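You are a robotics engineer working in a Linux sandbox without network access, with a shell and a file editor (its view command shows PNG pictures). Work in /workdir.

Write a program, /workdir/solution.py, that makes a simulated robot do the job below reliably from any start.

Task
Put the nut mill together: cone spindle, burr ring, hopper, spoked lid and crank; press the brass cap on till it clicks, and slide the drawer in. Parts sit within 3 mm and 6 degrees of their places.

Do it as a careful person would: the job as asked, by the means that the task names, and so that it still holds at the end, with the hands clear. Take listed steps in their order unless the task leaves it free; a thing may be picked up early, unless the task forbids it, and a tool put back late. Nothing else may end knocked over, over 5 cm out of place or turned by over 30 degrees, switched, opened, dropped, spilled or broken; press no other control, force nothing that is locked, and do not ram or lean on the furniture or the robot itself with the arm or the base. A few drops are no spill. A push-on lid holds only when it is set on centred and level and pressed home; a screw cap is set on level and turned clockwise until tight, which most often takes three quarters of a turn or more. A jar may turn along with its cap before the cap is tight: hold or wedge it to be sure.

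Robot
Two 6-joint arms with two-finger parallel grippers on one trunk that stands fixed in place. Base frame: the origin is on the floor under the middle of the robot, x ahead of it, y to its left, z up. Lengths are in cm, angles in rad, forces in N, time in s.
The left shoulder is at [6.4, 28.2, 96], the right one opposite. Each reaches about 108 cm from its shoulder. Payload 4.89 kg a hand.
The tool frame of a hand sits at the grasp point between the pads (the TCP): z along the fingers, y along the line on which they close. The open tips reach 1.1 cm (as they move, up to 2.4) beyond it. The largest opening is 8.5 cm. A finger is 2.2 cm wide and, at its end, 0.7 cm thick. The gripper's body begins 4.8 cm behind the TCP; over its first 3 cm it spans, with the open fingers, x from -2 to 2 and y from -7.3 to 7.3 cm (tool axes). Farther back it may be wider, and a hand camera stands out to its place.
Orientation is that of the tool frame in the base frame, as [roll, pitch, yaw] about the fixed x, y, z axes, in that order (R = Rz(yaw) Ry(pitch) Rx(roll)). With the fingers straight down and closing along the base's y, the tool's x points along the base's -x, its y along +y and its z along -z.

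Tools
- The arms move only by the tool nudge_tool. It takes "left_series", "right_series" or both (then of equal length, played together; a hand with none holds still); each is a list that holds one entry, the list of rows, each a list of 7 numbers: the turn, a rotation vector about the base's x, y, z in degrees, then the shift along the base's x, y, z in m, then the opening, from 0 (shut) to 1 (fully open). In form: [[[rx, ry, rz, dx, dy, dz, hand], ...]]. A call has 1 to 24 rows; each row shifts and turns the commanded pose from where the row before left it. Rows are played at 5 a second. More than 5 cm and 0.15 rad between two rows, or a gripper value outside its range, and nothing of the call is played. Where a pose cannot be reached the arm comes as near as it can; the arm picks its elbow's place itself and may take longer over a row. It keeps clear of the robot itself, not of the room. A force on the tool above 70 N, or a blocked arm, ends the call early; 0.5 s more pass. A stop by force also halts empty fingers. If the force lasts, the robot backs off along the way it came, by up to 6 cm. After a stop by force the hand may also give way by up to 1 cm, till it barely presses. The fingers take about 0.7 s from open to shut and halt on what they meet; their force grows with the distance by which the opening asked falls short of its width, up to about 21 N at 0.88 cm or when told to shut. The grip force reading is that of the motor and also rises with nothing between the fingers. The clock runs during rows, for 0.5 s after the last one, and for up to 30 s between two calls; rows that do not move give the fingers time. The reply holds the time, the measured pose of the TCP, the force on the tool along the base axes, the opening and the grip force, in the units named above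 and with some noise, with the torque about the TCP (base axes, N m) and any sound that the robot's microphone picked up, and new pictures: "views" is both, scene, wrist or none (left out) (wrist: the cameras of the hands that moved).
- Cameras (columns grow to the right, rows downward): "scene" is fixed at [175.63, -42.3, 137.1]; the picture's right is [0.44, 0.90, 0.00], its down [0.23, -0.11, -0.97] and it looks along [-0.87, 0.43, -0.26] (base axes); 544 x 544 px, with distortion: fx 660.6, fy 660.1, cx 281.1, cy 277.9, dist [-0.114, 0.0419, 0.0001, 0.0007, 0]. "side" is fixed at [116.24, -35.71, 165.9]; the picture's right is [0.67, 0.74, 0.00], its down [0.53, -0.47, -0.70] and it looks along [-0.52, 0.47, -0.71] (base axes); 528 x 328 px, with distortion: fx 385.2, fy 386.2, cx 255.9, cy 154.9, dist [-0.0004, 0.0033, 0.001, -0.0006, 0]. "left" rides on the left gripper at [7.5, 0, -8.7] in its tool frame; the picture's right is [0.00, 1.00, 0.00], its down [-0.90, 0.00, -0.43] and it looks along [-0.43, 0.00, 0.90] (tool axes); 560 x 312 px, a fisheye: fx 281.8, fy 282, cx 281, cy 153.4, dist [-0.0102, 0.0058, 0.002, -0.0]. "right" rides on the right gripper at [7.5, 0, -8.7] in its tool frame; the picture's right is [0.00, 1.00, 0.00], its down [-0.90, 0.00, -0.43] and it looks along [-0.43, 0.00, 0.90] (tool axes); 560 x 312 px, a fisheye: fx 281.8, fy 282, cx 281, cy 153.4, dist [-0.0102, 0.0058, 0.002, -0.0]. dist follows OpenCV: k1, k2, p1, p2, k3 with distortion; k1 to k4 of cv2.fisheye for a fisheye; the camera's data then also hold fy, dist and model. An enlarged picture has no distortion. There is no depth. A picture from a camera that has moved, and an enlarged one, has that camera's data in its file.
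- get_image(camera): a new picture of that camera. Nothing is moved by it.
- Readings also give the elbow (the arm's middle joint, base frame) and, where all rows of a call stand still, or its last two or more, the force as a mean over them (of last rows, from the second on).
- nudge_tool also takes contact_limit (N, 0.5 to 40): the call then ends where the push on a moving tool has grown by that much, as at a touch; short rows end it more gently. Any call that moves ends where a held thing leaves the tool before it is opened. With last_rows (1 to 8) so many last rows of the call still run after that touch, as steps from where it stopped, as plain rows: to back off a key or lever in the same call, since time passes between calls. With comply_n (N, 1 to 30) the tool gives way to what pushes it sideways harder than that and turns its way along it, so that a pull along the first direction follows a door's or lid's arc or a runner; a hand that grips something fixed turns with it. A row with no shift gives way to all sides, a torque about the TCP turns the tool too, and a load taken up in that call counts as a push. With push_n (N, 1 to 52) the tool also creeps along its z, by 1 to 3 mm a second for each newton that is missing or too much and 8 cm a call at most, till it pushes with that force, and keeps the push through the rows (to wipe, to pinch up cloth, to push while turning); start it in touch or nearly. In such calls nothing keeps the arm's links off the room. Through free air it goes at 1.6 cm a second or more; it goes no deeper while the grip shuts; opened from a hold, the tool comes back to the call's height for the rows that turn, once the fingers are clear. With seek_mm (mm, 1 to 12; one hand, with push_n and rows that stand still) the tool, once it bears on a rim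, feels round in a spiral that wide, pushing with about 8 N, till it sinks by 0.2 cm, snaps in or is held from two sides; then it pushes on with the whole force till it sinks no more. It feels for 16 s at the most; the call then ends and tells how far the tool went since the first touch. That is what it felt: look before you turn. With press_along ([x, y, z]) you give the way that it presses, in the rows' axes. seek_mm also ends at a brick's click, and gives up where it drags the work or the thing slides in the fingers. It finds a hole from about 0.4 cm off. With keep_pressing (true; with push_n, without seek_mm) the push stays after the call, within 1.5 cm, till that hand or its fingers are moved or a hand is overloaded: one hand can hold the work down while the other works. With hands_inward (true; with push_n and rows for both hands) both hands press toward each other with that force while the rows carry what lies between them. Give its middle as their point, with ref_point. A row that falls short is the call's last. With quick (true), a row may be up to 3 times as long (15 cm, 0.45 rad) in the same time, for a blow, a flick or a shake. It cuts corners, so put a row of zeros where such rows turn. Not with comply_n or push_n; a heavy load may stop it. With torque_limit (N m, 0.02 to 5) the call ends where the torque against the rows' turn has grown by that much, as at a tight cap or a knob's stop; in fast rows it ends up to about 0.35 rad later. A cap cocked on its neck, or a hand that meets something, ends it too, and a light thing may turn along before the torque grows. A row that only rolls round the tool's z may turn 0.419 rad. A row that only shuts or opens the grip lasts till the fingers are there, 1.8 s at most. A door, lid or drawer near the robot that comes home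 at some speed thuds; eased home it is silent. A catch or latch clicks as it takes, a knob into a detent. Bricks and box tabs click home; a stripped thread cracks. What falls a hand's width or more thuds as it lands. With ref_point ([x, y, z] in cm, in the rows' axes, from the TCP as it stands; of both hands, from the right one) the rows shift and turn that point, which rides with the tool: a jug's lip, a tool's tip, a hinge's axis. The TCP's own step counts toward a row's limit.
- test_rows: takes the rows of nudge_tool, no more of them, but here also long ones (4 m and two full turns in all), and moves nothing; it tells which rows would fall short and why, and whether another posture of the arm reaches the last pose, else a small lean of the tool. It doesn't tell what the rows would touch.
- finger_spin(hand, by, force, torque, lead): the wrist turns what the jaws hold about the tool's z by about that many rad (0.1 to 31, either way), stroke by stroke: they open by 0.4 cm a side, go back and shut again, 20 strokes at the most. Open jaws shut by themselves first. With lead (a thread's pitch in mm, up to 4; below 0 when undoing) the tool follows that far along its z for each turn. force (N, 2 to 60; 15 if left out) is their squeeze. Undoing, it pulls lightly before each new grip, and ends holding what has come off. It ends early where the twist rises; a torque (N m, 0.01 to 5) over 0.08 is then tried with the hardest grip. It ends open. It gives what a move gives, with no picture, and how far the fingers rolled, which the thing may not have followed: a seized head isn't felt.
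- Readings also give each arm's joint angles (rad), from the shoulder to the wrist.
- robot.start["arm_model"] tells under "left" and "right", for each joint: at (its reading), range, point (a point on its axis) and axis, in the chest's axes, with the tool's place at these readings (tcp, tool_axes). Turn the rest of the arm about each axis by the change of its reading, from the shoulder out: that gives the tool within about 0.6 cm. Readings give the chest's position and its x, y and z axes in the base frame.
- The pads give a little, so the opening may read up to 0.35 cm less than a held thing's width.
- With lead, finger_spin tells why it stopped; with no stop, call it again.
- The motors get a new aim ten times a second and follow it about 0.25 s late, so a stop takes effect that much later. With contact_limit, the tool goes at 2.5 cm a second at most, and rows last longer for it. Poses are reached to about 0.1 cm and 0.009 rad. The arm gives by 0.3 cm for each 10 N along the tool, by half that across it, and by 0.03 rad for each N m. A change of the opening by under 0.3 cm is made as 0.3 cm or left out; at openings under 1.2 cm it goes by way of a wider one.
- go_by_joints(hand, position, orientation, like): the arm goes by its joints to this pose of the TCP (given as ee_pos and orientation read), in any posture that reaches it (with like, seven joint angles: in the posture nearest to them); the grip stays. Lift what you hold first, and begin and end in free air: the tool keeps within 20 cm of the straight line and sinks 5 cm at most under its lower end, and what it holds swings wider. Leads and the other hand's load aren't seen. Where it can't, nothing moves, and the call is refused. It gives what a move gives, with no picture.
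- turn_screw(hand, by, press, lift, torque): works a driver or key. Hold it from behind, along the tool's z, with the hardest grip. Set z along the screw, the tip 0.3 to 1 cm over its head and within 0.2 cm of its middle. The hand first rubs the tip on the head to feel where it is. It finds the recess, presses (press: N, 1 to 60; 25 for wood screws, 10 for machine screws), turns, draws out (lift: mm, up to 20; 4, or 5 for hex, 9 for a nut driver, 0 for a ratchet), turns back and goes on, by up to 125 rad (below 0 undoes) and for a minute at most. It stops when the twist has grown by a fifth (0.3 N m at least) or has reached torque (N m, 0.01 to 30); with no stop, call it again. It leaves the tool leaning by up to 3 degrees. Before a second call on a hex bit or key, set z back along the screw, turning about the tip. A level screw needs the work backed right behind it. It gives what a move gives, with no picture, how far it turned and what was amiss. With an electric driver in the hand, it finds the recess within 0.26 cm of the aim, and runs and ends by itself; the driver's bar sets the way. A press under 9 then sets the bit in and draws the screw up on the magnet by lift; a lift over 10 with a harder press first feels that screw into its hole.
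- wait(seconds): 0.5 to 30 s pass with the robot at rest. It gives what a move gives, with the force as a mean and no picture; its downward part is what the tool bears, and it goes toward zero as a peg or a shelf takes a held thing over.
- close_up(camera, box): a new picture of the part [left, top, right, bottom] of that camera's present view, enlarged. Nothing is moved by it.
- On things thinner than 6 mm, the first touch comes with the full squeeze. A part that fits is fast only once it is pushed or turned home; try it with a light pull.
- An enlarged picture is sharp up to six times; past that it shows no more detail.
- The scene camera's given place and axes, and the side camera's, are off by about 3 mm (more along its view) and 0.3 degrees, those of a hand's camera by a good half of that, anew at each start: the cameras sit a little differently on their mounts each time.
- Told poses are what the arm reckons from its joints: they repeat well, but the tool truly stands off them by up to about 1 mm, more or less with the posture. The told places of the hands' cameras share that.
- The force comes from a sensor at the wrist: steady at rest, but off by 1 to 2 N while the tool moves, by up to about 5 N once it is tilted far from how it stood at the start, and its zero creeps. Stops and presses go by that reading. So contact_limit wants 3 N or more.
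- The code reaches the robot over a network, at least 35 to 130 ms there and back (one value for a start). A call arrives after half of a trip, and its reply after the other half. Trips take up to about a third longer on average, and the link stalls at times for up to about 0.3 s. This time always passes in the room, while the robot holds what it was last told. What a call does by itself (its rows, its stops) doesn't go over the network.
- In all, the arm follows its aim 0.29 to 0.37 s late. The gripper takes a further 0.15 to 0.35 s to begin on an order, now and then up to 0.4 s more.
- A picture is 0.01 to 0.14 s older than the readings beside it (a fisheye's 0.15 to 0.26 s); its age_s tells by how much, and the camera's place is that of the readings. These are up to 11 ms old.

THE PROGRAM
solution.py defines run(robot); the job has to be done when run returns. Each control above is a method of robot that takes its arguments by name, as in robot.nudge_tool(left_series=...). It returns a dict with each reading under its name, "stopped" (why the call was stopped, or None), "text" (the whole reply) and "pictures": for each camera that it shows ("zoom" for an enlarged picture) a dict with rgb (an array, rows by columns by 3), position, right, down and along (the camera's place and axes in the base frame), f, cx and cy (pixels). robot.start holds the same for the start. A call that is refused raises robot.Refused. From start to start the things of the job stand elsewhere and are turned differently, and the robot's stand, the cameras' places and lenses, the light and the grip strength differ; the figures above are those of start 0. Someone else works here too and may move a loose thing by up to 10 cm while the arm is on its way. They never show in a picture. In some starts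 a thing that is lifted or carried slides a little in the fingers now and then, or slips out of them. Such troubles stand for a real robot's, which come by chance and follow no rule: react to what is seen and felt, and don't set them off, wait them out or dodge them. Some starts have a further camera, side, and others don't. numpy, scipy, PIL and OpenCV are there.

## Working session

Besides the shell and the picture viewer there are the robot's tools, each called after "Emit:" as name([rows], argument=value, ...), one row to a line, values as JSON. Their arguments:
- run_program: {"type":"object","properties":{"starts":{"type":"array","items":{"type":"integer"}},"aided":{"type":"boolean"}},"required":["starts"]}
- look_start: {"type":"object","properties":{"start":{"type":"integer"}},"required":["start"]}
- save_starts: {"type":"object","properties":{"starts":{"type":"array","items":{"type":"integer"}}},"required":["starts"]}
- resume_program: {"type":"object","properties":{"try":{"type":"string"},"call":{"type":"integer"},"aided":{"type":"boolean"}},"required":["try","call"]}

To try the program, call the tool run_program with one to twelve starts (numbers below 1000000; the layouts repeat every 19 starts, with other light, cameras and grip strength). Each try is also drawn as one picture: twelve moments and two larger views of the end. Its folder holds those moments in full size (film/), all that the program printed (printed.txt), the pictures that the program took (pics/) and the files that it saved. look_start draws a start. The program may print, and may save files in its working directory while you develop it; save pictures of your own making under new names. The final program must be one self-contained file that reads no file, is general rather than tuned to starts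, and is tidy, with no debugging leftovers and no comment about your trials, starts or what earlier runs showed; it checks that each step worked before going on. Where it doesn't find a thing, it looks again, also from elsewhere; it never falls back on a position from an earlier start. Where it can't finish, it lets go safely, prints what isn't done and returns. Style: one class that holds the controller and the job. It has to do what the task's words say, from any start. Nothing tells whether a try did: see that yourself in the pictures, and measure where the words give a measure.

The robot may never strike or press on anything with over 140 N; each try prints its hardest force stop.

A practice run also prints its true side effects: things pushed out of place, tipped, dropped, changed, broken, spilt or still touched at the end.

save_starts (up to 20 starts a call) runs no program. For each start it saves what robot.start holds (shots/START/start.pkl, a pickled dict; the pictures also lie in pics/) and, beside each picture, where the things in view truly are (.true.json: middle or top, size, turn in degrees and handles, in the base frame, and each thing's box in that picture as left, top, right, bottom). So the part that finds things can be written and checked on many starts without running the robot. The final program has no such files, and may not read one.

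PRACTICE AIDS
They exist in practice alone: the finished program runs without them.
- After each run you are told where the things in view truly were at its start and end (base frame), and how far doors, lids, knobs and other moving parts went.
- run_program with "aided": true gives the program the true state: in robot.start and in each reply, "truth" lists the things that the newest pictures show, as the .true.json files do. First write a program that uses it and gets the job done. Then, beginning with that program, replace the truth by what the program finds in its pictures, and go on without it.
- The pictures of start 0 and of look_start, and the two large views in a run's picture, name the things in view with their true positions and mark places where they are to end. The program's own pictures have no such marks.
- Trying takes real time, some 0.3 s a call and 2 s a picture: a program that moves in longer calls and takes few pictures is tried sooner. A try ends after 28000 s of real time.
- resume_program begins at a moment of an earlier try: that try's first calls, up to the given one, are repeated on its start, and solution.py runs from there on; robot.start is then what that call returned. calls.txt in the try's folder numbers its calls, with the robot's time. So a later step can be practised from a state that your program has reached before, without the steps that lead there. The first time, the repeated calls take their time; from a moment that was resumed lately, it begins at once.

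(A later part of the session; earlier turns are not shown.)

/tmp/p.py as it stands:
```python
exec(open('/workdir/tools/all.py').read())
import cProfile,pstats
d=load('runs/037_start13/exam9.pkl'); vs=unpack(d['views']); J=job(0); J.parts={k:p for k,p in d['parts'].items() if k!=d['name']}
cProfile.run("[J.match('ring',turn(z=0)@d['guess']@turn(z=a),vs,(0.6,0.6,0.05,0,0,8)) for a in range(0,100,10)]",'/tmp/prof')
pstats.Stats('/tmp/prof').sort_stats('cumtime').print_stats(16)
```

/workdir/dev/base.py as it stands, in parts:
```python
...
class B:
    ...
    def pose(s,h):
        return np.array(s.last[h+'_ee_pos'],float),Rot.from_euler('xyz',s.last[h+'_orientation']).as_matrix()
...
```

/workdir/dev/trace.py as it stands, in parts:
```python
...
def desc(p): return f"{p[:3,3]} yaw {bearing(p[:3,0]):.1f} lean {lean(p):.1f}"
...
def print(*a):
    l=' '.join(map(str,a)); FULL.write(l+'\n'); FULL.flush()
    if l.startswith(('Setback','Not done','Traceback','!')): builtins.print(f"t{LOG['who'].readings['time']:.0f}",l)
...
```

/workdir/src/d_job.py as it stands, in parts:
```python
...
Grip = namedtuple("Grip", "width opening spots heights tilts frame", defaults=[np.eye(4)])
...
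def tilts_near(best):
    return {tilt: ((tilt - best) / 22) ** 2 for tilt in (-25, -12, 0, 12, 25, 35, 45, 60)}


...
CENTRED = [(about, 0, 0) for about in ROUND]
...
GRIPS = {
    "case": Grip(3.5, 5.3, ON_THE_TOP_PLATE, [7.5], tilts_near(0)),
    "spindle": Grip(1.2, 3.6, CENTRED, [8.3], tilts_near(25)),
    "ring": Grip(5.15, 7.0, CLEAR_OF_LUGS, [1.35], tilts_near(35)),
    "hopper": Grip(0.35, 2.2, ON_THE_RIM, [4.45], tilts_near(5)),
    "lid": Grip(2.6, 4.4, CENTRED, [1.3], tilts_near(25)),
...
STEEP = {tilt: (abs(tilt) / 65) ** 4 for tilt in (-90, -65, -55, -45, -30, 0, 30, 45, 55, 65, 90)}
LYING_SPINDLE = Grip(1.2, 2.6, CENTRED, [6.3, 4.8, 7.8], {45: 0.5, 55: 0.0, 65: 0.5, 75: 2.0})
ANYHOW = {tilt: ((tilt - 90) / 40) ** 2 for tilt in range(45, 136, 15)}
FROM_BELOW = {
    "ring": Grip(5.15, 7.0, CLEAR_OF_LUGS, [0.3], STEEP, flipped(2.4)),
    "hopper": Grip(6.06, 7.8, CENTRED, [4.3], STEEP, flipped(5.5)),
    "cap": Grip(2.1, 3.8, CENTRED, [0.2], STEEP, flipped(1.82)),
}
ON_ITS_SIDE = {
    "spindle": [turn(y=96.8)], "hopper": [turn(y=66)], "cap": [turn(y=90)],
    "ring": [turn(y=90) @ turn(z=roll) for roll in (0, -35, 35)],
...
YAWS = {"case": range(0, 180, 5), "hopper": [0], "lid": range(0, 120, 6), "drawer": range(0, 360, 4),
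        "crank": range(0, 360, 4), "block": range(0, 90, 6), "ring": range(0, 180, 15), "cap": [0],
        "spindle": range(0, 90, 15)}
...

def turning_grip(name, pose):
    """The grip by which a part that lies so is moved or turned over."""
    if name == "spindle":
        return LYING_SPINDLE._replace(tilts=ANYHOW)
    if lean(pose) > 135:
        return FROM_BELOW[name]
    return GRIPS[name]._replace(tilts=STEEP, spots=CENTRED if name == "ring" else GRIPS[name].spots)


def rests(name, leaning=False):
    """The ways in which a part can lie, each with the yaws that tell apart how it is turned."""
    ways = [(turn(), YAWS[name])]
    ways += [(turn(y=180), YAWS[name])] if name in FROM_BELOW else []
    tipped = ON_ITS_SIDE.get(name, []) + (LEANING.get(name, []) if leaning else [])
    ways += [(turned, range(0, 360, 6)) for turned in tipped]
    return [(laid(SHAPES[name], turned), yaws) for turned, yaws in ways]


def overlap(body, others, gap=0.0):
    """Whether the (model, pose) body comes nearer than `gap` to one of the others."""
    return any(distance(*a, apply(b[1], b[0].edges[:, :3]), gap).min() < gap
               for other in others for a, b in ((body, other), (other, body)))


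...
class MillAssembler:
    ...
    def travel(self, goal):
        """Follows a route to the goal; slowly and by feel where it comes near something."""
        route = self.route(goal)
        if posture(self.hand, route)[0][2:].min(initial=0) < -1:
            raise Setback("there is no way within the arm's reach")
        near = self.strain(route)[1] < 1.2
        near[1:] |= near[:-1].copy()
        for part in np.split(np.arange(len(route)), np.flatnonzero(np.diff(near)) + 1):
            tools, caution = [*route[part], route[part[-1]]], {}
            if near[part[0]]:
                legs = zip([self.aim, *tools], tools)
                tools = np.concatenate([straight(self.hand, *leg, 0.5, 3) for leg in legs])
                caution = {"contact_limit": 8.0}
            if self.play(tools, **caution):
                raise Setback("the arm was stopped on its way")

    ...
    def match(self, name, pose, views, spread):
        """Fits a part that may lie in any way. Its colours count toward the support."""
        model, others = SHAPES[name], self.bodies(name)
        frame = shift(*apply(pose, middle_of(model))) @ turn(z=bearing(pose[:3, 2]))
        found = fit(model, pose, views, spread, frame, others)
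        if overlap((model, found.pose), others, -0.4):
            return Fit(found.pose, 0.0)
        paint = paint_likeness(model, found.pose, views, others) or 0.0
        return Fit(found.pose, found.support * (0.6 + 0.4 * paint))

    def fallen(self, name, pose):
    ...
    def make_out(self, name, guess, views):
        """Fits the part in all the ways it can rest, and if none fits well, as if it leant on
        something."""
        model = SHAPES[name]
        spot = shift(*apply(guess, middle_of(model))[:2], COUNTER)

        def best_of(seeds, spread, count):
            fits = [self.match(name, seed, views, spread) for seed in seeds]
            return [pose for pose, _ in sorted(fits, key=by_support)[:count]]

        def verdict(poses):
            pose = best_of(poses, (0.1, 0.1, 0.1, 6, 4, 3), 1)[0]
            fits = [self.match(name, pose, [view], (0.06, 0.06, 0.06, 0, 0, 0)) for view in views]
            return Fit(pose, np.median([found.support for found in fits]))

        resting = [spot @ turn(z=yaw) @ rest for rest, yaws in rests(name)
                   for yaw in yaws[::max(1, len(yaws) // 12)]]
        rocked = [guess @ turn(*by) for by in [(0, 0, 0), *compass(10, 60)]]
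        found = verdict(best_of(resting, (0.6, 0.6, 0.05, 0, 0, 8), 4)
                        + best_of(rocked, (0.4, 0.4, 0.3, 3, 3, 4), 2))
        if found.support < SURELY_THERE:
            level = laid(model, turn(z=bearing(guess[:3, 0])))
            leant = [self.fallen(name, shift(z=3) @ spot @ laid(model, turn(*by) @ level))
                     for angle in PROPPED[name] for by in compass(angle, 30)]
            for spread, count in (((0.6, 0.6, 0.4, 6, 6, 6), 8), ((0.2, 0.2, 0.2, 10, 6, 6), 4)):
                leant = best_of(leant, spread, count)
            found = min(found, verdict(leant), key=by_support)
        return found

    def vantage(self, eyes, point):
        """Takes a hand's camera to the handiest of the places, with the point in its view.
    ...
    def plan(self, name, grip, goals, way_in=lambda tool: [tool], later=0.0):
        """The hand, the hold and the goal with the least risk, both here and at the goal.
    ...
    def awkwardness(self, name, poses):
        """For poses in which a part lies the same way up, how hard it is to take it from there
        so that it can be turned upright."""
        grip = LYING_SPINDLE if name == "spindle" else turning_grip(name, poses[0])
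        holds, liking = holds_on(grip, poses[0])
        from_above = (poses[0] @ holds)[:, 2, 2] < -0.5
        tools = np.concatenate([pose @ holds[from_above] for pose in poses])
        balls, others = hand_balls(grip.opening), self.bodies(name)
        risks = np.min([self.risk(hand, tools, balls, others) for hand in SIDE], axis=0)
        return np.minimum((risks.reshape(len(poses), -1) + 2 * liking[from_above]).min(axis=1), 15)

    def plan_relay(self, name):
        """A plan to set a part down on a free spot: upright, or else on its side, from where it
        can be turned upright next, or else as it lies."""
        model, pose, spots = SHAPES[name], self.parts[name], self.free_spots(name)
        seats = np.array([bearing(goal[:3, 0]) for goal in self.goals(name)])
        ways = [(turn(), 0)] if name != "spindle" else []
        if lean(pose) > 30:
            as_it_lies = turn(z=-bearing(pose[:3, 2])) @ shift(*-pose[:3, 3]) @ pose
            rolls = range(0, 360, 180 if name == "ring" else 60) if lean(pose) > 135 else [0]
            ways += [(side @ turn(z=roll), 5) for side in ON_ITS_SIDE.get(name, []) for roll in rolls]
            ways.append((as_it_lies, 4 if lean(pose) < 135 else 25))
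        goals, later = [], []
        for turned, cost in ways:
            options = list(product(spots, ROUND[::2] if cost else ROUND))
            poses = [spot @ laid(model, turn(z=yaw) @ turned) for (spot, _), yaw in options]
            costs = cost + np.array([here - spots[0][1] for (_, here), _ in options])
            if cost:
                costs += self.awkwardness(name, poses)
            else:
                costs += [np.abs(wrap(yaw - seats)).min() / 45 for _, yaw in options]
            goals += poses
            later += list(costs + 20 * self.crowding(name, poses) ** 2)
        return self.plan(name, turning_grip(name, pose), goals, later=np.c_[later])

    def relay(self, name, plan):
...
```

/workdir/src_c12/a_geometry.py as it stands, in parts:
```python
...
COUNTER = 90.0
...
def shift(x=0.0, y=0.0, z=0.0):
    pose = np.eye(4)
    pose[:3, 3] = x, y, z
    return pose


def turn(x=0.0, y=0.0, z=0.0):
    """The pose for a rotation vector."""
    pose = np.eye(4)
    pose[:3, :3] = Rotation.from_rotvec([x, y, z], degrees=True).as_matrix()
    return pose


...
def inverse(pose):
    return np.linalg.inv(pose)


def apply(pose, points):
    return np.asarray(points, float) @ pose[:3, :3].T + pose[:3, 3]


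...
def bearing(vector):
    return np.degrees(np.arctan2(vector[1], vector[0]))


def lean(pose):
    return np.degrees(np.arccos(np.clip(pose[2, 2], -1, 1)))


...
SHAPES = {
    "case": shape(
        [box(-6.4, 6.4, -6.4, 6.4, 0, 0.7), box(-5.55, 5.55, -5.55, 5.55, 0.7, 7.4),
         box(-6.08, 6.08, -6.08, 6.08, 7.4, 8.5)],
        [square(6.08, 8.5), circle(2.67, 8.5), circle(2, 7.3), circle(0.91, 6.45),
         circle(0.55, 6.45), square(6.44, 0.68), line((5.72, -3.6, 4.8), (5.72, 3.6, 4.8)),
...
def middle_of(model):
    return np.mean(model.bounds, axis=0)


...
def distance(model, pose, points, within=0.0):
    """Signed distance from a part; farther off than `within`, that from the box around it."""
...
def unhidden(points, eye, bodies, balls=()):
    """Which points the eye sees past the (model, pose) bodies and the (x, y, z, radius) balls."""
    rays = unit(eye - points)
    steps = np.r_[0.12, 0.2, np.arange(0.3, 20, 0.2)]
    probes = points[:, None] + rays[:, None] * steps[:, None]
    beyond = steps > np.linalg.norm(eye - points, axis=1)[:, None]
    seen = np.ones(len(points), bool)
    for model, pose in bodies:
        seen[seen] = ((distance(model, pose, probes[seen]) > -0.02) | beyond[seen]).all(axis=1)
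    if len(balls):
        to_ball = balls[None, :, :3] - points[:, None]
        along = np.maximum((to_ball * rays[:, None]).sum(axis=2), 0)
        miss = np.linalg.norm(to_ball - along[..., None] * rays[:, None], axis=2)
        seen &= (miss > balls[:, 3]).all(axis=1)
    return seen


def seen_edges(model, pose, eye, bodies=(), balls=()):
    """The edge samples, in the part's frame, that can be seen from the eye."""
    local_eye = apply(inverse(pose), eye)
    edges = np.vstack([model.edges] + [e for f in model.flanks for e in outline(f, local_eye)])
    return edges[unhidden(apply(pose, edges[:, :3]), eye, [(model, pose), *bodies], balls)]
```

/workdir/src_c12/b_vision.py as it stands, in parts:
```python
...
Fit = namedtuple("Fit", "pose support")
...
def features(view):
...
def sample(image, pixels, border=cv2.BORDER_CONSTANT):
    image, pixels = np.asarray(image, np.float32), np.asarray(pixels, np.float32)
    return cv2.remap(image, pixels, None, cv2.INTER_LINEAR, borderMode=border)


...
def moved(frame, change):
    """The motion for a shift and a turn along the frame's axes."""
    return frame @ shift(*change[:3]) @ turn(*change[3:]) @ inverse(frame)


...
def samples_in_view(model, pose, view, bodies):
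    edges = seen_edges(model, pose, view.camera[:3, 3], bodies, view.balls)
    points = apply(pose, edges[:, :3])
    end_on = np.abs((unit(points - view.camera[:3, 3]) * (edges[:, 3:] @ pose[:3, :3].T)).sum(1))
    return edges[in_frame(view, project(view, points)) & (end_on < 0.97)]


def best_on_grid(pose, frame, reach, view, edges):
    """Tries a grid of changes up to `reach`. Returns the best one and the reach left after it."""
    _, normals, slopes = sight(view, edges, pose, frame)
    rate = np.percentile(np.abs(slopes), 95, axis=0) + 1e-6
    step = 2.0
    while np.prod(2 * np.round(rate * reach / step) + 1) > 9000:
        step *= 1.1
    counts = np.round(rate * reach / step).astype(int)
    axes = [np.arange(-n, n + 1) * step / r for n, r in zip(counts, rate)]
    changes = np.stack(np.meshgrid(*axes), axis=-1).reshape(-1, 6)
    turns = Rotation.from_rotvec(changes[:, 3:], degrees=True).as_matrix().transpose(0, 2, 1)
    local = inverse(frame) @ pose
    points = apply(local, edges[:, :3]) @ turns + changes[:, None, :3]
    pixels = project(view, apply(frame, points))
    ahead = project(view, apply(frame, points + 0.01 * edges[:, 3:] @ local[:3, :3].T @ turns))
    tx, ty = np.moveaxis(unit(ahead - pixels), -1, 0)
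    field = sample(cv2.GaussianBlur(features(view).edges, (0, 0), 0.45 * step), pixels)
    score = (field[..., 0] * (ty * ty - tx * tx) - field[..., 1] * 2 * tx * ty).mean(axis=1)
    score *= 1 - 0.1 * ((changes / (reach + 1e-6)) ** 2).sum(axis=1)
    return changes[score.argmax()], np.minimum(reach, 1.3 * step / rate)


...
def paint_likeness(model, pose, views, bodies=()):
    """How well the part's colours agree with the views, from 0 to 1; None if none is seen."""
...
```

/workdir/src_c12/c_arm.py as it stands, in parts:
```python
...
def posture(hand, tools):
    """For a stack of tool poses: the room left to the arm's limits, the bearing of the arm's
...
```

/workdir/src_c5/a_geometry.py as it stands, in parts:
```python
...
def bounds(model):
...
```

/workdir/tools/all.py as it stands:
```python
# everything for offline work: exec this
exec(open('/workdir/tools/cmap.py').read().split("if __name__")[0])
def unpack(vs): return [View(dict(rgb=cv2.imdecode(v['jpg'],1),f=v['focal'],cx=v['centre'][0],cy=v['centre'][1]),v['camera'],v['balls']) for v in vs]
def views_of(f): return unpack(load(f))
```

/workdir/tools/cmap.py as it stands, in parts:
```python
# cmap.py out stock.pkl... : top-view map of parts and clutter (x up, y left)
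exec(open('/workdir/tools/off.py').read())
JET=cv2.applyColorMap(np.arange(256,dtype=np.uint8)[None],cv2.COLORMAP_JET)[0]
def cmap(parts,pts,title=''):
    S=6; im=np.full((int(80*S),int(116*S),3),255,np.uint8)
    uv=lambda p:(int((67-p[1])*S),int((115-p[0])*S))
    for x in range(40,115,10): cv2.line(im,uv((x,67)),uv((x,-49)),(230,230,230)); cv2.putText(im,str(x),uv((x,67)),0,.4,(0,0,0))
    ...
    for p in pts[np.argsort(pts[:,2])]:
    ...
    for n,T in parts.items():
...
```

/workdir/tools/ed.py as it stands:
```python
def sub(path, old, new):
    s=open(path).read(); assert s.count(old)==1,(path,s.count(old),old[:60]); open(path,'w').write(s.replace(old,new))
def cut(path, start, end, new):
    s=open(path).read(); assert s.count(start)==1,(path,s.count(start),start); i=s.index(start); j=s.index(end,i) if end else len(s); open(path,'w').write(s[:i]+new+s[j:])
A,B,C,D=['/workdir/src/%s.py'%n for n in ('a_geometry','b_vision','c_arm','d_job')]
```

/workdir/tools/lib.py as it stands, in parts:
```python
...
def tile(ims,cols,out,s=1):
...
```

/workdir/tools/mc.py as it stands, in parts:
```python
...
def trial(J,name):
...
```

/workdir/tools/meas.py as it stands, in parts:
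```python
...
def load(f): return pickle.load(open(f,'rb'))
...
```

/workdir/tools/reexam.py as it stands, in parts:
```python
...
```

```bash
cd /workdir && sed -n 75,286p src/a_geometry.py
```

```text
# ---------------------------------------------------------------- models of the parts

Box = namedtuple("Box", "low high")
Lathe = namedtuple("Lathe", "profile frame")
Shape = namedtuple("Shape", "solids cuts edges flanks paint bounds skin")

# Colours as log(green / red), log(blue / green).
WALNUT, BEECH, BRASS = (-0.29, -0.23), (-0.19, -0.29), (-0.26, -0.82)
GREEN, STEEL, LABEL = (0.13, -0.26), (-0.04, -0.06), (-0.23, -0.68)


def box(x0, x1, y0, y1, z0, z1):
    return Box(np.array([x0, y0, z0]), np.array([x1, y1, z1]))


def lathe(*profile, frame=np.eye(4)):
    """A body of revolution about the frame's z, from its outline of (radius, height) pairs."""
    return Lathe(np.array(profile, float), frame)


def rod(radius, z0, z1, frame=np.eye(4)):
    return lathe((0, z0), (radius, z0), (radius, z1), (0, z1), frame=frame)


def circle(radius, z, frame=np.eye(4)):
    """Edge samples are rows of a point and its tangent."""
    angle = np.linspace(0, 2 * np.pi, int(16 + 10 * radius), endpoint=False)
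    cos, sin, zero = np.cos(angle), np.sin(angle), np.zeros_like(angle)
    points = apply(frame, np.c_[radius * cos, radius * sin, zero + z])
    return np.c_[points, np.c_[-sin, cos, zero] @ frame[:3, :3].T]


def line(start, end):
    start, end = np.array(start, float), np.array(end, float)
    count = int(4 + 1.2 * np.linalg.norm(end - start))
    steps = (np.arange(count)[:, None] + 1.0) / (count + 1)
    return np.c_[start + steps * (end - start), np.tile(unit(end - start), (count, 1))]


def mirrored(edges):
    return np.vstack([edges, edges * [1, -1, 1, 1, -1, 1]])


def chain(z, *corners):
    """Level edges through the corners, and their mirror image in y."""
    return mirrored(np.vstack([line((*a, z), (*b, z)) for a, b in zip(corners, corners[1:])]))


def around(edges, step):
    """The edges, repeated every `step` degrees about z."""
    return np.vstack([(edges.reshape(-1, 3) @ turn(z=a)[:3, :3].T).reshape(-1, 6)
                      for a in range(0, 360, step)])


def square(half, z):
    return around(line((half, -half, z), (half, half, z)), 90)


def bounds_of(solids):
    corners = []
    for solid in solids:
        if isinstance(solid, Box):
            corners += [solid.low, solid.high]
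        else:
            r, (z0, z1) = solid.profile[:, 0].max(), np.sort(solid.profile[:, 1])[[0, -1]]
            corners += list(apply(solid.frame, [(-r, -r, z0), (r, r, z1)]))
    return Box(np.min(corners, axis=0), np.max(corners, axis=0))


def skin_of(solids):
    """Points about 1.5 cm apart on the edges of the solids."""
    points = []
    for solid in solids:
        if isinstance(solid, Box):
            ticks = [np.linspace(a, b, int((b - a) / 1.5) + 2) for a, b in zip(*solid)]
            grid = np.stack(np.meshgrid(*ticks), axis=-1).reshape(-1, 3)
            points += list(grid[((grid == solid.low) | (grid == solid.high)).sum(axis=1) >= 2])
        else:
            points += [p for r, z in solid.profile if r for p in circle(r, z, solid.frame)[::3, :3]]
    return np.array(points)[np.unique(np.round(points), axis=0, return_index=True)[1]]


def shape(solids, edges, paint=(), flanks=(), cuts=()):
    """flanks: lathes whose outline shows as an edge. paint: (edge samples, colour) pairs."""
    spots = np.array([(*sample[:3], *colour) for where, colour in paint for sample in where])
    return Shape(solids, cuts, np.vstack(edges), flanks, spots, bounds_of(solids), skin_of(solids))


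def pads(opening, tip):
    """The fingers' pale side faces, as the hand's camera sees them."""
    inner, outer, back = opening / 2 + 0.11, opening / 2 + 0.74, tip - 3.65
    edges = [line((1.1, y, tip - 0.4), (1.1, y, back)) for y in (inner, outer)]
    edges += [line((x, inner, z), (x, outer, z)) for x, z in ((1.1, back), (0.98, tip))]
    return shape([box(-1, 1, inner, outer, back, tip - 0.2)], [mirrored(np.vstack(edges))])


LUG = (0.375, 2.55), (0.375, 3.29), (-0.375, 3.29), (-0.375, 2.55)
PEAR = (0.7, 0.41), (0.78, 1.45), (1.3, 2.25), (1.3, 3.35), (0.78, 4.0)
BARREL = (0.78, 0.76), (0.91, 0.95), (0.91, 2.0), (0.63, 2.3)
CRANK_KNOB = shift(x=8.0)
DRAWER_KNOB = shift(6.17, 0, 2.2) @ turn(y=90)

# Each origin is under the part's axis or middle. The case's slot and the drawer's knob face +x.
SHAPES = {
    "case": shape(
        [box(-6.4, 6.4, -6.4, 6.4, 0, 0.7), box(-5.55, 5.55, -5.55, 5.55, 0.7, 7.4),
         box(-6.08, 6.08, -6.08, 6.08, 7.4, 8.5)],
        [square(6.08, 8.5), circle(2.67, 8.5), circle(2, 7.3), circle(0.91, 6.45),
         circle(0.55, 6.45), square(6.44, 0.68), line((5.72, -3.6, 4.8), (5.72, 3.6, 4.8)),
         line((5.9, -2.97, 5.85), (5.9, 2.97, 5.85)), mirrored(line((5.9, 2.97, 5.85), (5.9, 2.97, 7.2))),
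         chain(8.5, (0.48, 2.6), (0.48, 3.41), (-0.48, 3.41), (-0.48, 2.6))],
        [(square(4.5, 8.5), WALNUT), (line((5.55, -2.8, 5.8), (5.55, 2.8, 5.8)), LABEL),
         (line((-5.55, -2.8, 5.8), (-5.55, 2.8, 5.8)), WALNUT)],
        cuts=[rod(2.67, 7.3, 20), rod(2, 6.45, 20), box(-0.48, 0.48, -3.41, 3.41, 7.3, 20),
              box(-4.6, 20, -3.75, 3.75, 0.7, 4.82)]),
    "block": shape(
        [box(-3.18, 3.18, -3.18, 3.18, 0, 1.8)], [square(3.18, 1.8)], [(square(2.6, 1.8), BEECH)]),
    "spindle": shape(
        [rod(0.39, 0, 1.3), lathe((0, 1.3), (1.75, 1.3), (1.75, 1.42), (0.7, 4.6), (0, 4.6)),
         rod(0.6, 4.6, 10.95), box(-0.39, 0.39, -0.39, 0.39, 10.95, 12.4),
         lathe((0, 12.4), (0.35, 12.4), (0.35, 13.13), (0.25, 13.25), (0, 13.25))],
        [circle(1.75, 1.42), circle(0.7, 4.6), circle(0.6, 10.95), square(0.39, 12.4),
         circle(0.35, 13.13), circle(0.25, 13.25)],
        [(circle(1.25, 3), STEEL), (circle(0.55, 8)[::3], STEEL)],
        flanks=[lathe((1.75, 1.42), (0.7, 4.6)), lathe((0.6, 4.6), (0.6, 10.95)),
                lathe((0.35, 12.4), (0.35, 13.13))]),
    "ring": shape(
        [lathe((1.8, 0), (2.58, 0), (2.58, 2.28), (2.46, 2.4), (2.1, 2.4), (1.5, 0.9)),
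         box(-0.37, 0.37, 2, 3.29, 0, 1.06), box(-0.37, 0.37, -3.29, -2, 0, 1.06)],
        [circle(2.585, 2.28), circle(2.1, 2.4), circle(2.58, 0), circle(1.85, 0),
         chain(1.06, *LUG), chain(0, *LUG)],
        [(circle(2.3, 2.4), STEEL), (circle(2.53, 1.5), STEEL), (circle(2.2, 0), STEEL)],
        flanks=[lathe((2.58, 0), (2.58, 2.28))]),
    "hopper": shape(
        [lathe((2.66, 0), (3.03, 0), (3.03, 1.15), (4.95, 4.28), (4.95, 5.5), (4.68, 5.5),
               (4.6, 5.4), (4.6, 4.3), (2.66, 1.2))],
        [circle(4.955, 5.5), circle(4.68, 5.5), circle(2.66, 1.2), circle(2.66, 0.13),
         circle(4.95, 4.28), circle(4.6, 4.3), circle(3.03, 0)],
        [(circle(3.7, 3), GREEN), (circle(4.8, 5.5), GREEN), (circle(4, 2.7), GREEN)],
        flanks=[lathe((3.03, 1.15), (4.95, 4.28))]),
    "lid": shape(
        [lathe((4, 0), (4.35, 0), (4.52, 0.3), (4.52, 0.75), (5, 0.75), (5, 1.1), (4, 1.1)),
         lathe((0.65, 0), (1.3, 0), (1.3, 2.6), (0.84, 2.6), (0.65, 2.42)),
         *(rod(0.45, 1.2, 4.1, turn(z=a) @ shift(z=0.42) @ turn(y=90)) for a in (0, 120, 240))],
        [circle(5, 1.1), circle(5, 0.75), circle(4, 1.1), circle(4, 0), circle(1.3, 2.6),
         circle(0.84, 2.6), circle(0.65, 2.42), circle(0.65, 0),
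         around(chain(0.85, (1.3, 0.41), (4, 0.41)), 120)],
        [(circle(4.5, 1.1), STEEL), (circle(4.2, 0), STEEL)],
        flanks=[lathe((1.3, 1.1), (1.3, 2.6))]),
    "crank": shape(
        [rod(1.21, 0, 1.42), box(0, 8.9, -0.7, 0.7, 0.03, 0.41),
         lathe((0, 0.41), *PEAR, (0, 4), frame=CRANK_KNOB)],
        [circle(1.21, 1.42), circle(1.21, 0.05), square(0.44, 1.42),
         chain(0.41, (1, 0.7), (7, 0.7)), chain(0.03, (1, 0.7), (8.9, 0.7), (8.9, 0))],
        [(circle(0.6, 4, CRANK_KNOB), WALNUT), (circle(1.25, 2.8, CRANK_KNOB), WALNUT),
         (line((1.5, 0, 0.41), (6, 0, 0.41)), STEEL), (circle(1.16, 0.8)[::2], STEEL)],
        flanks=[lathe((1.21, 0), (1.21, 1.42)), lathe(*PEAR, (0, 4.01), frame=CRANK_KNOB)],
        cuts=[box(-0.44, 0.44, -0.44, 0.44, -1, 2)]),
    "cap": shape(
        [lathe((0.36, 0), (1.05, 0), (1.05, 1.42), (0.6, 1.82), (0, 1.82), (0, 1), (0.36, 1))],
        [circle(1.05, 1.42), circle(0.6, 1.82), circle(1.05, 0.03), circle(0.5, 0)],
        [(circle(0.85, 1.6), BRASS), (circle(1, 0.7), BRASS), (circle(0.8, 0), BRASS)],
        flanks=[lathe((1.05, 0), (1.05, 1.42))]),
    "drawer": shape(
        [box(-4.62, 5.22, -3.6, 3.6, 0, 3.5), box(5.22, 6.17, -4.6, 4.6, 0, 4.4),
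         rod(0.4, 0, 0.8, DRAWER_KNOB), rod(0.9, 0.8, 2.2, DRAWER_KNOB)],
        [chain(3.5, (-4.62, 0), (-4.62, 3.6), (5.22, 3.6)),
         chain(3.5, (-4.15, 0), (-4.15, 3.12), (4.69, 3.12), (4.69, 0)),
         chain(4.4, (5.22, 0), (5.22, 4.6), (6.17, 4.6), (6.17, 0)),
         chain(0.05, (-4.62, 0), (-4.62, 3.6), (5.22, 3.6)), chain(0.1, (6.17, 0), (6.17, 4.6)),
         mirrored(line((6.17, 4.6, 0.1), (6.17, 4.6, 4.4)))],
        [(chain(3.5, (-4.4, 0), (-4.4, 3.4), (4.9, 3.4)), BEECH),
         (line((5.7, -4, 4.4), (5.7, 4, 4.4)), WALNUT), (line((7.1, 0, 3.1), (8, 0, 3.1)), BRASS)],
        flanks=[lathe((0, 0.75), *BARREL, (0, 2.31), frame=DRAWER_KNOB)],
        cuts=[box(-4.15, 4.69, -3.12, 3.12, 0.47, 20)]),
}


def solid_distance(solid, points):
    """Signed distance from a box or a lathe, below zero inside."""
    if isinstance(solid, Box):
        over = [np.maximum(low - at, at - high) for at, low, high in zip(points.T, *solid)]
        outside = np.sqrt(sum(np.maximum(part, 0) ** 2 for part in over))
        return outside + np.minimum(np.maximum.reduce(over), 0)
    local = apply(inverse(solid.frame), points)
    r, z = np.hypot(local[:, 0], local[:, 1]), local[:, 2]
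    least, inside = np.full(len(r), np.inf), np.zeros(len(r), bool)
    for (r0, z0), (r1, z1) in zip(solid.profile, np.roll(solid.profile, -1, axis=0)):
        if r0 or r1:
            dr, dz = r1 - r0, z1 - z0
            t = np.clip(((r - r0) * dr + (z - z0) * dz) / (dr * dr + dz * dz), 0, 1)
            least = np.minimum(least, np.hypot(r - r0 - t * dr, z - z0 - t * dz))
            if dz:
                inside ^= ((z0 > z) != (z1 > z)) & (r < r0 + (z - z0) * dr / dz)
    return np.where(inside, -least, least)


def middle_of(model):
    return np.mean(model.bounds, axis=0)


def radius_of(model):
    low, high = model.bounds
    return (high - low).max() / 2


def laid(model, turned):
    """The pose of a part that is turned so and rests on the ground with its middle over the origin."""
    x, y, _ = apply(turned, middle_of(model))
    return shift(-x, -y, -apply(turned, model.skin)[:, 2].min()) @ turned
```

```bash
cd /workdir && cat > /tmp/e.py <<'EOF'
exec(open('/workdir/tools/ed.py').read())
cut(B,'''    turns = Rotation.from_rotvec(changes[:, 3:], degrees=True).as_matrix().transpose(0, 2, 1)
''','''    score *= 1 - 0.1''','''    motions = np.tile(np.eye(4), (len(changes), 1, 1))
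    motions[:, :3, :3] = Rotation.from_rotvec(changes[:, 3:], degrees=True).as_matrix()
    motions[:, :3, 3] = changes[:, :3]
    seen_as = inverse(view.camera) @ frame @ motions @ inverse(frame) @ pose
    seen_as = np.float32(seen_as[:, :3]).transpose(1, 0, 2)
    x, y, z = seen_as[..., :3] @ np.float32(edges[:, :3].T) + seen_as[..., 3:]
    dx, dy, dz = seen_as[..., :3] @ np.float32(edges[:, 3:].T)
    x, y = x / z, y / z
    tx, ty = dx - x * dz, dy - y * dz
    pixels = cv2.merge([x * view.focal + view.centre[0], y * view.focal + view.centre[1]])
    field = sample(cv2.GaussianBlur(features(view).edges, (0, 0), 0.45 * step), pixels)
    score = field[..., 0] * (ty * ty - tx * tx) - field[..., 1] * 2 * tx * ty
    score = (score / (tx * tx + ty * ty + 1e-9)).mean(axis=1)
''')
sub(A,'''        seen[seen] = ((distance(model, pose, probes[seen]) > -0.02) | beyond[seen]).all(axis=1)
''','''        miss = np.linalg.norm(np.cross(apply(pose, middle_of(model)) - points, rays), axis=1)
        near = seen & (miss < np.linalg.norm(model.bounds.high - model.bounds.low) / 2)
        if near.any():
            seen[near] = ((distance(model, pose, probes[near]) > -0.02) | beyond[near]).all(axis=1)
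''')
EOF
python3 /tmp/e.py; timeout 300 python3 /tmp/p.py | cut -c1-130 | tail -19
cat > /tmp/q.py <<'EOF'
exec(open('/workdir/tools/all.py').read())
new=dict(best_on_grid=best_on_grid,unhidden=unhidden)
old={}; exec(open('/workdir/src_c12/a_geometry.py').read()+open('/workdir/src_c12/b_vision.py').read(),old)
d=load('runs/037_start13/exam9.pkl'); vs=unpack(d['views']); B=[(SHAPES[k],p) for k,p in d['parts'].items() if k!='ring']
for a in (0,30,70):
    p=d['guess']@turn(z=a); e=samples_in_view(SHAPES['ring'],p,vs[0],B); r=np.array([1.5,1.5,.3,10,10,10])
    print(best_on_grid(p,p,r,vs[0],e)[0],old['best_on_grid'](p,p,r,vs[0],e)[0])
P=np.random.rand(500,3)*[30,30,10]+[45,-10,90]
print(unhidden(P,vs[0].camera[:3,3],B).sum(), old['unhidden'](P,vs[0].camera[:3,3],[(old['SHAPES'][k],p) for k,p in d['parts'].items() if k!='ring']).sum())
EOF
timeout 100 python3 /tmp/q.py
```

```text
   ncalls  tottime  percall  cumtime  percall filename:lineno(function)
        1    0.000    0.000    4.938    4.938 {built-in method builtins.exec}
        1    0.000    0.000    4.938    4.938 <string>:1(<module>)
       10    0.000    0.000    4.937    0.494 <string>:436(match)
       10    0.018    0.002    4.759    0.476 <string>:148(fit)
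       20    0.030    0.001    3.157    0.158 <string>:126(refine)
      260    0.009    0.000    2.150    0.008 <string>:74(samples_in_view)
      290    0.512    0.002    2.132    0.007 <string>:316(unhidden)
      260    0.009    0.000    2.100    0.008 <string>:336(seen_edges)
       20    0.887    0.044    1.418    0.071 <string>:81(best_on_grid)
      886    0.131    0.000    0.967    0.001 <string>:287(distance)
     3171    0.360    0.000    0.631    0.000 <string>:253(solid_distance)
      560    0.042    0.000    0.559    0.001 <string>:64(sight)
      540    0.146    0.000    0.511    0.001 <string>:108(nearest_edges)
    22287    0.468    0.000    0.468    0.000 {method 'reduce' of 'numpy.ufunc' objects}
    14782    0.280    0.000    0.287    0.000 <string>:45(apply)
       20    0.277    0.014    0.277    0.014 {merge}


[-0.32 -0.31  0.    0.   -6.14  0.  ] [-0.32 -0.31  0.    0.   -6.14  0.  ]
[ 0.   -0.68  0.    0.    0.    0.  ] [ 0.   -0.68  0.    0.    0.    0.  ]
[-0.34  0.    0.   -6.59  0.    0.  ] [-0.34  0.    0.   -6.59  0.    0.  ]
335 335
```

```bash
cd /workdir && cat > /tmp/e.py <<'EOF'
exec(open('/workdir/tools/ed.py').read())
sub(B,'''    pixels = cv2.merge([x * view.focal + view.centre[0], y * view.focal + view.centre[1]])
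''','''    pixels = np.dstack([x, y]) * view.focal + np.float32(view.centre)
''')
cut(D,'''            for spread, count in (((0.6, 0.6, 0.4''','''        return found

''','''            leant = best_of(best_of(leant, (0.6, 0.6, 0.4, 6, 6, 6), 8), (0.2, 0.2, 0.2, 10, 6, 6), 2)
            rolled = [pose @ turn(z=roll) for pose in leant for roll in a_dozen(YAWS[name])]
            found = min(found, verdict(best_of(rolled, (0.1, 0.1, 0.1, 4, 2, 4), 3)), key=by_support)
''')
sub(D,'''        resting = [spot @ turn(z=yaw) @ rest for rest, yaws in rests(name)
                   for yaw in yaws[::max(1, len(yaws) // 12)]]
''','''        resting = [spot @ turn(z=yaw) @ rest for rest, yaws in rests(name) for yaw in a_dozen(yaws)]
''')
sub(D,'''def overlap(body''','''def a_dozen(yaws):
    return yaws[::max(1, len(yaws) // 12)]


def overlap(body''')
EOF
python3 /tmp/e.py; export OMP_NUM_THREADS=1 OPENBLAS_NUM_THREADS=1; (timeout 500 python3 -u tools/reexam.py runs/037_start13/exam{9,14,2,12}.pkl runs/037_start2/exam{4,10}.pkl > /tmp/o1.txt 2>&1 &) ; timeout 500 python3 -u tools/reexam.py runs/037_start110/exam{3,4,5,6,7,8,9}.pkl; sleep 45; cat /tmp/o1.txt
```

```text
037_start110/exam3 cap 0.29 -> 0.29 share 1.00 [ 93.34 -31.62  90.34] yaw -1.4 lean 15.5 22s
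037_start110/exam4 cap 0.32 -> 0.32 share 0.93 [ 91.17 -25.92  91.05] yaw -0.1 lean 88.7 22s
037_start110/exam5 cap 0.25 -> 0.25 share 1.00 [ 64.64  -3.48 108.55] yaw 92.5 lean 6.7 6s
037_start110/exam6 cap 0.35 -> 0.35 share 0.83 [ 93.38 -28.87  91.56] yaw 93.8 lean 74.9 22s
037_start110/exam7 cap 0.30 -> 0.34 share 0.84 [ 84.94 -10.5   90.95] yaw 91.6 lean 82.1 21s
037_start110/exam8 cap 0.37 -> 0.37 share 0.81 [ 91.13 -32.14  91.08] yaw 6.8 lean 87.2 24s
037_start110/exam9 cap 0.29 -> 0.29 share 1.00 [ 64.52  -3.04 108.08] yaw 94.1 lean 7.2 8s
037_start13/exam9 ring 0.30 -> 0.70 share 1.00 [51.41  2.48 91.88] yaw 103.3 lean 52.0 63s
037_start13/exam14 ring 0.29 -> 0.70 share 1.00 [51.39  2.48 91.81] yaw 103.8 lean 51.9 72s
```

```bash
cd /workdir && cat /tmp/o1.txt | tail -4; cat > /tmp/q.py <<'EOF'
exec(open('/workdir/tools/all.py').read())
import glob
for f in sorted(glob.glob('runs/0[23]*/exam*.pkl')):
    if f<'runs/027': continue
    d=load(f)
    if d['support']<0.55: continue
    vs=unpack(d['views']); m=SHAPES[d['name']]; B=[(SHAPES[k],p) for k,p in d['parts'].items() if k!=d['name']]
    sh=[len(samples_in_view(m,d['out'],v,B))/max(1,len(seen_edges(m,d['out'],v.camera[:3,3]))) for v in vs]
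    pl=paint_likeness(m,d['out'],vs,B) or 0
    if np.median(sh)<0.9 or d['support']<0.78: print(f[5:-4],d['name'],'%.2f'%d['support'],'share %.2f paint %.2f'%(np.median(sh),pl),'z %.1f lean %.0f'%(d['out'][2,3],lean(d['out'])))
EOF
timeout 400 python3 /tmp/q.py
```

```text
037_start13/exam9 ring 0.30 -> 0.70 share 1.00 [51.41  2.48 91.88] yaw 103.3 lean 52.0 63s
037_start13/exam14 ring 0.29 -> 0.70 share 1.00 [51.39  2.48 91.81] yaw 103.8 lean 51.9 72s
029_start101/exam3 drawer 0.90 share 0.90 paint 0.94 z 89.9 lean 1
029_start105/exam1 spindle 0.72 share 0.90 paint 0.84 z 93.9 lean 105
029_start105/exam2 spindle 0.74 share 0.93 paint 0.95 z 91.9 lean 96
029_start105/exam3 ring 0.58 share 0.74 paint 0.76 z 92.2 lean 82
029_start116/exam1 crank 0.70 share 0.93 paint 0.94 z 90.0 lean 2
029_start116/exam2 drawer 0.75 share 0.95 paint 0.94 z 89.8 lean 0
030_start101/exam1 crank 0.77 share 1.00 paint 0.96 z 89.9 lean 1
034_start133/exam1 crank 0.74 share 0.93 paint 0.88 z 90.0 lean 1
034_start133/exam2 crank 0.77 share 0.93 paint 0.90 z 90.0 lean 1
034_start139/exam10 cap 0.74 share 1.00 paint 0.82 z 91.9 lean 180
034_start139/exam11 cap 0.60 share 1.00 paint 0.81 z 91.9 lean 178
034_start139/exam9 cap 0.71 share 1.00 paint 0.62 z 91.8 lean 179
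035_start139/exam2 cap 0.71 share 0.90 paint 0.49 z 91.1 lean 90
037_start109/exam2 spindle 0.77 share 1.00 paint 0.81 z 90.1 lean 38
037_start13/exam12 ring 0.57 share 0.60 paint 0.77 z 92.0 lean 78
037_start13/exam5 ring 0.70 share 0.51 paint 0.83 z 92.0 lean 75
037_start13/exam7 ring 0.71 share 0.53 paint 0.88 z 92.1 lean 75
037_start7/exam2 cap 0.73 share 0.95 paint 0.44 z 91.0 lean 85
037_start7/exam3 cap 0.73 share 0.96 paint 0.38 z 91.0 lean 85
037_start7/exam4 cap 0.73 share 0.95 paint 0.43 z 91.0 lean 85
037_start7/exam5 cap 0.73 share 0.95 paint 0.40 z 91.0 lean 86
```

```bash
cd /workdir && cat /tmp/o1.txt | tail -4; cat > /tmp/e.py <<'EOF'
exec(open('/workdir/tools/ed.py').read())
sub(D,'''        """Fits a part that may lie in any way. Its colours count toward the support."""
''','''        """Fits a part that may lie in any way. Its colours count toward the support, and
        standing in the counter or in another part counts against it."""
''')
sub(D,'''        return Fit(found.pose, found.support * (0.6 + 0.4 * paint))
''','''        sunk = np.clip(COUNTER - 0.25 - apply(found.pose, model.skin)[:, 2].min(), 0, 1)
        return Fit(found.pose, found.support * (0.6 + 0.4 * paint) * (1 - sunk))
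''')
sub(D,'''        if posture(self.hand, route)[0][2:].min(initial=0) < -1:
''','''        room = posture(self.hand, route)[0]
        if room[2:].min(initial=0) < min(room[0], 0) - 1:
''')
EOF
python3 /tmp/e.py; export OMP_NUM_THREADS=1 OPENBLAS_NUM_THREADS=1; (timeout 560 python3 -u tools/mc.py 1000 30 cap > /tmp/mc_cap0.txt 2>&1 &); timeout 560 python3 -u tools/mc.py 2000 30 ring > /tmp/mc_ring0.txt 2>&1; sleep 5; cat /tmp/o1.txt | tail -4; for f in cap ring; do cut -c1-3 /tmp/mc_${f}0.txt | sort | uniq -c; grep -v "^ok" /tmp/mc_${f}0.txt | cut -c1-170; done
```

```text
037_start13/exam9 ring 0.30 -> 0.70 share 1.00 [51.41  2.48 91.88] yaw 103.3 lean 52.0 63s
037_start13/exam14 ring 0.29 -> 0.70 share 1.00 [51.39  2.48 91.81] yaw 103.8 lean 51.9 72s
037_start13/exam2 ring 0.53 -> 0.53 share 0.69 [56.71  4.53 92.57] yaw 61.0 lean 67.0 63s
037_start13/exam2 ring 0.53 -> 0.53 share 0.69 [56.71  4.53 92.57] yaw 61.0 lean 67.0 63s
037_start13/exam12 ring 0.57 -> 0.57 share 0.60 [57.05  4.   91.96] yaw 75.7 lean 77.9 83s
037_start2/exam4 crank 0.36 -> 0.49 share 0.64 [68.62 36.59 90.55] yaw 105.9 lean 29.7 80s
037_start2/exam10 crank 0.50 -> 0.50 share 0.58 [70.39 23.48 91.05] yaw 4.0 lean 71.2 68s
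      1 BAD
      1 hi 
     18 ok 
hi  1013 2 cap lean 90 gap 1.8 relay l tilt 45->-45 c 20.2 ->lean 0 | mount r tilt 25->25 c 2.7 ->lean 0 11s
BAD 1017 18 cap lean 90 gap 1.8 relay r tilt -90->0 c inf ->lean 0 | inf 16s
      2 BAD
      3 hi 
     12 ok 
hi  2002 16 ring lean 90 gap 1.8 relay l tilt -0->-0 c 34.0 ->lean 90 | relay r tilt -45->45 c 1.3 ->lean 0 | mount l tilt 35->35 c 2.0 ->lean 0 16s
hi  2004 13 ring lean 90 gap 0.9 relay l tilt -0->-0 c 15.5 ->lean 90 | relay l tilt 60->-30 c 1.1 ->lean 0 | mount r tilt 35->35 c 2.0 ->lean 0 34s
hi  2005 5 ring lean 90 gap 1.6 relay r tilt -31->55 c 14.9 ->lean 0 | mount r tilt 35->35 c 2.0 ->lean 0 19s
BAD 2008 12 ring lean 90 gap 0.3 relay r tilt -55->0 c inf ->lean 0 | inf 16s
BAD 2016 4 ring lean 90 gap 1.6 relay r tilt -55->0 c inf ->lean 0 | inf 13s
```

```bash
cd /workdir && cat > /tmp/e.py <<'EOF'
exec(open('/workdir/tools/ed.py').read())
sub(D,'''ON_ITS_SIDE = {
''','''ACROSS_ITS_ENDS = {
    "ring": Grip(2.4, 3.8, CENTRED[::12], [1.2], tilts_near(0)),
    "cap": Grip(1.82, 3.2, CENTRED[::12], [-0.6], tilts_near(0)),
}
ON_ITS_SIDE = {
''')
cut(D,'''def turning_grip(name, pose):
''','''def rests(''','''def turning_grips(name, pose):
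    """The grip by which a part that lies so is turned over, and others by which it is moved."""
    if name == "spindle":
        return [LYING_SPINDLE._replace(tilts=ANYHOW)]
    if lean(pose) > 135:
        return [FROM_BELOW[name]]
    grips = [GRIPS[name]._replace(tilts=STEEP, spots=CENTRED if name == "ring" else GRIPS[name].spots)]
    if lean(pose) > 30 and name in ACROSS_ITS_ENDS:
        uppermost = shift(*middle_of(SHAPES[name])) @ turn(z=bearing(pose[2]))
        grips.append(ACROSS_ITS_ENDS[name]._replace(frame=uppermost @ turn(y=90) @ turn(z=90)))
    return grips


''')
sub(D,'''else turning_grip(name, poses[0])''','''else turning_grips(name, poses[0])[0]''')
sub(D,'''        return self.plan(name, turning_grip(name, pose), goals, later=np.c_[later])
''','''        plans = [self.plan(name, grip, goals, later=np.c_[later]) for grip in turning_grips(name, pose)]
        return min(plans, key=lambda plan: plan.cost)
''')
EOF
python3 /tmp/e.py; grep -n "turning_grip\b" -r src dev tools | head; export OMP_NUM_THREADS=1 OPENBLAS_NUM_THREADS=1
cat > /tmp/q.py <<'EOF'
exec(open('/workdir/tools/mc.py').read().split("if __name__=='__main__' and len(sys.argv)>2")[0])
def fromstock(f,L):
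    J=job(L); p,c,e,J.mounted,J.work_area=load(f); J.parts=p; J.clutter=cKDTree(c); return J
J=fromstock('runs/037_start7/stock4.pkl',7); print(desc(J.parts['cap'])); print(trial(J,'cap'))
J=fromstock('runs/037_start13/stock4.pkl',13); print(list(J.parts)); J.parts['ring']=load('/tmp/re_037_start13_exam9.pkl')['out']; 
sk=apply(J.parts['ring'],SHAPES['ring'].skin); P=J.clutter.data; J.clutter=cKDTree(P[np.linalg.norm(P[:,:2]-sk.mean(0)[:2],axis=1)>5]); print(trial(J,'ring'))
EOF
(timeout 500 python3 -u tools/mc.py 1013,1017 1 cap > /tmp/o2.txt; timeout 300 python3 -u /tmp/q.py >> /tmp/o2.txt 2>&1 )& timeout 500 python3 -u tools/mc.py 2002,2004,2005,2008,2016 1 ring; wait; cat /tmp/o2.txt
```

```text
ok  2002 16 ring lean 90 gap 1.8 relay l tilt -25->-25 c 6.7 ->lean 90 | relay r tilt -45->45 c 1.3 ->lean 0 | mount l tilt 35->35 c 2.0 ->lean 0 19s
hi  2004 13 ring lean 90 gap 0.9 relay l tilt -0->-0 c 15.5 ->lean 90 | relay l tilt 60->-30 c 1.1 ->lean 0 | mount r tilt 35->35 c 2.0 ->lean 0 51s
hi  2005 5 ring lean 90 gap 1.6 relay r tilt -31->55 c 14.9 ->lean 0 | mount r tilt 35->35 c 2.0 ->lean 0 18s
ok  2008 12 ring lean 90 gap 0.3 relay l tilt 12->12 c 5.7 ->lean 90 | relay r tilt 45->-45 c 2.2 ->lean 0 | mount r tilt 35->35 c 2.0 ->lean 0 59s
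ok  2016 4 ring lean 90 gap 1.6 relay l tilt 45->45 c 13.7 ->lean 90 | relay r tilt 59->-30 c 1.5 ->lean 0 | mount l tilt 35->35 c 2.0 ->lean 0 42s
ok  1013 2 cap lean 90 gap 1.8 relay l tilt -12->-12 c 7.5 ->lean 90 | relay r tilt -45->45 c 2.9 ->lean 0 | mount l tilt 25->25 c 2.7 ->lean 0 28s
hi  1017 18 cap lean 90 gap 1.8 relay l tilt 0->0 c 46.7 ->lean 90 | relay r tilt -45->45 c 3.0 ->lean 0 | mount r tilt 25->25 c 2.7 ->lean 0 49s
[78.93 24.88 91.02] yaw -21.3 lean 85.4
(np.float64(7.793285393902034), ['relay l tilt -12->-12 c 7.8 ->lean 85', 'relay r tilt 55->-30 c 2.7 ->lean 0', 'mount l tilt 35->35 c 3.0 ->lean 0'])
['case', 'spindle', 'hopper', 'lid', 'drawer', 'crank', 'block', 'cap', 'ring']
(np.float64(2.0278178989207394), ['relay l tilt 17->-30 c 1.1 ->lean 0', 'mount r tilt 35->35 c 2.0 ->lean 0'])
```

```bash
cd /workdir && cat > /tmp/e.py <<'EOF'
exec(open('/workdir/tools/ed.py').read())
sub(D,'''    if lean(pose) > 135:
        return [FROM_BELOW[name]]''','''    if lean(pose) > 135 and name in FROM_BELOW:
        return [FROM_BELOW[name]]''')
EOF
python3 /tmp/e.py; cat tools/mkresume.py; for n in 7 13; do grep -E "SLIP|STOCK" runs/037_start$n/log.txt | cut -c1-110; done; grep -n "SLIP" -B3 runs/037_start7/log.txt | tail -4 | cut -c1-200; sed -n '1,3p' runs/037_start7/calls.txt | cut -c1-200
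```

```text
# mkresume.py stock.pkl hand [lost part x y z] -> /tmp/x.py (append to dev build, use with resume_program)
import sys,pickle,base64,zlib
st=pickle.load(open(sys.argv[1],'rb'))
open('/tmp/x.py','w').write(f'''
import base64,zlib
STATE=pickle.loads(zlib.decompress(base64.b64decode({base64.b64encode(zlib.compress(pickle.dumps(st)))!r})))
SETBACKS_ALLOWED=6
def run(robot):
    s=Traced(robot); s.parts,cl,s.camera_error,s.mounted,s.work_area=STATE; s.clutter=cKDTree(cl); s.hand={sys.argv[2]!r}; s.aim=s.tool(); s.opening=min(s.finger_gap(),8.5)
    class R:
        def __getattr__(_,k): return getattr(robot,k)
        start=dict(robot.start,pictures={{h:dict(rgb=np.zeros((312,560,3)),cx=281,cy=153.4,f=281.8) for h in SIDE}})
    s.robot=R(); s.disturbed=set(s.mounted); a={sys.argv[3:]!r}
    if a: s.disturbed.add(a[0]); s.parts.pop(a[0],None); s.last_seen[a[0]]=shift(*map(float,a[1:]))
    try: s.assemble()
    except Exception: print('Traceback '+traceback.format_exc()[-900:])
''')
STOCK cpu 49.3 t 85.0 {'left': array([ 0.21,  0.01, -0.21]), 'right': array([0.11, 0.09, 0.11])}
!SLIP ring at [67.44  5.76 99.06] yaw 9.5 lean 0.3 case [78.82 14.4 ] heard 
STOCK cpu 197.1 t 344.5 {'left': array([ 0.21,  0.01, -0.21]), 'right': array([0.11, 0.09, 0.11])}
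!SLIP cap at [71.99 26.05 99.11] yaw -1.9 lean 0.2 case [78.89 14.37] heard 
STOCK cpu 80.4 t 770.3 {'left': array([ 0.21,  0.01, -0.21]), 'right': array([0.11, 0.09, 0.11])}
STOCK cpu 58.8 t 909.2 {'left': array([ 0.21,  0.01, -0.21]), 'right': array([0.11, 0.09, 0.11])}
STOCK cpu 72.6 t 1048.5 {'left': array([ 0.21,  0.01, -0.21]), 'right': array([0.11, 0.09, 0.11])}
STOCK cpu 74.3 t 1188.1 {'left': array([ 0.21,  0.01, -0.21]), 'right': array([0.11, 0.09, 0.11])}
STOCK cpu 51.0 t 90.2 {'left': array([ 0.34,  0.04, -0.1 ]), 'right': array([-0.02,  0.11,  0.19])}
!SLIP ring at [ 57.29  -5.18 100.36] yaw 13.9 lean 0.1 case [63.76  4.82] heard 
STOCK cpu 395.4 t 451.1 {'left': array([ 0.34,  0.04, -0.1 ]), 'right': array([-0.02,  0.11,  0.19])}
STOCK cpu 142.5 t 591.3 {'left': array([ 0.34,  0.04, -0.1 ]), 'right': array([-0.02,  0.11,  0.19])}
STOCK cpu 180.3 t 761.6 {'left': array([ 0.34,  0.04, -0.1 ]), 'right': array([-0.02,  0.11,  0.19])}
STOCK cpu 405.0 t 1011.2 {'left': array([ 0.34,  0.04, -0.1 ]), 'right': array([-0.02,  0.11,  0.19])}
STOCK cpu 340.1 t 1261.6 {'left': array([ 0.34,  0.04, -0.1 ]), 'right': array([-0.02,  0.11,  0.19])}
200-   fit115 cap sup 0.99 [76.44 38.8  89.99] yaw 0.0 lean 0.0 d [-0.16  0.04 -0.01] r [-0.  0.  0.]
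201-   fit116 cap sup 0.98 [76.48 38.83 90.  ] yaw 0.0 lean 0.0 d [0.03 0.03 0.01] r [-0. -0. -0.]
202-   fit117 cap sup 0.99 [76.38 38.83 93.05] yaw 0.1 lean 0.4 d [-0.08 -0.01 -0.01] r [-0.41 -0.01  0.05]
203:!SLIP cap at [71.99 26.05 99.11] yaw -1.9 lean 0.2 case [78.89 14.37] heard 
1 3.4 s nudge_tool
2 8.0 s nudge_tool
3 10.3 s nudge_tool
```

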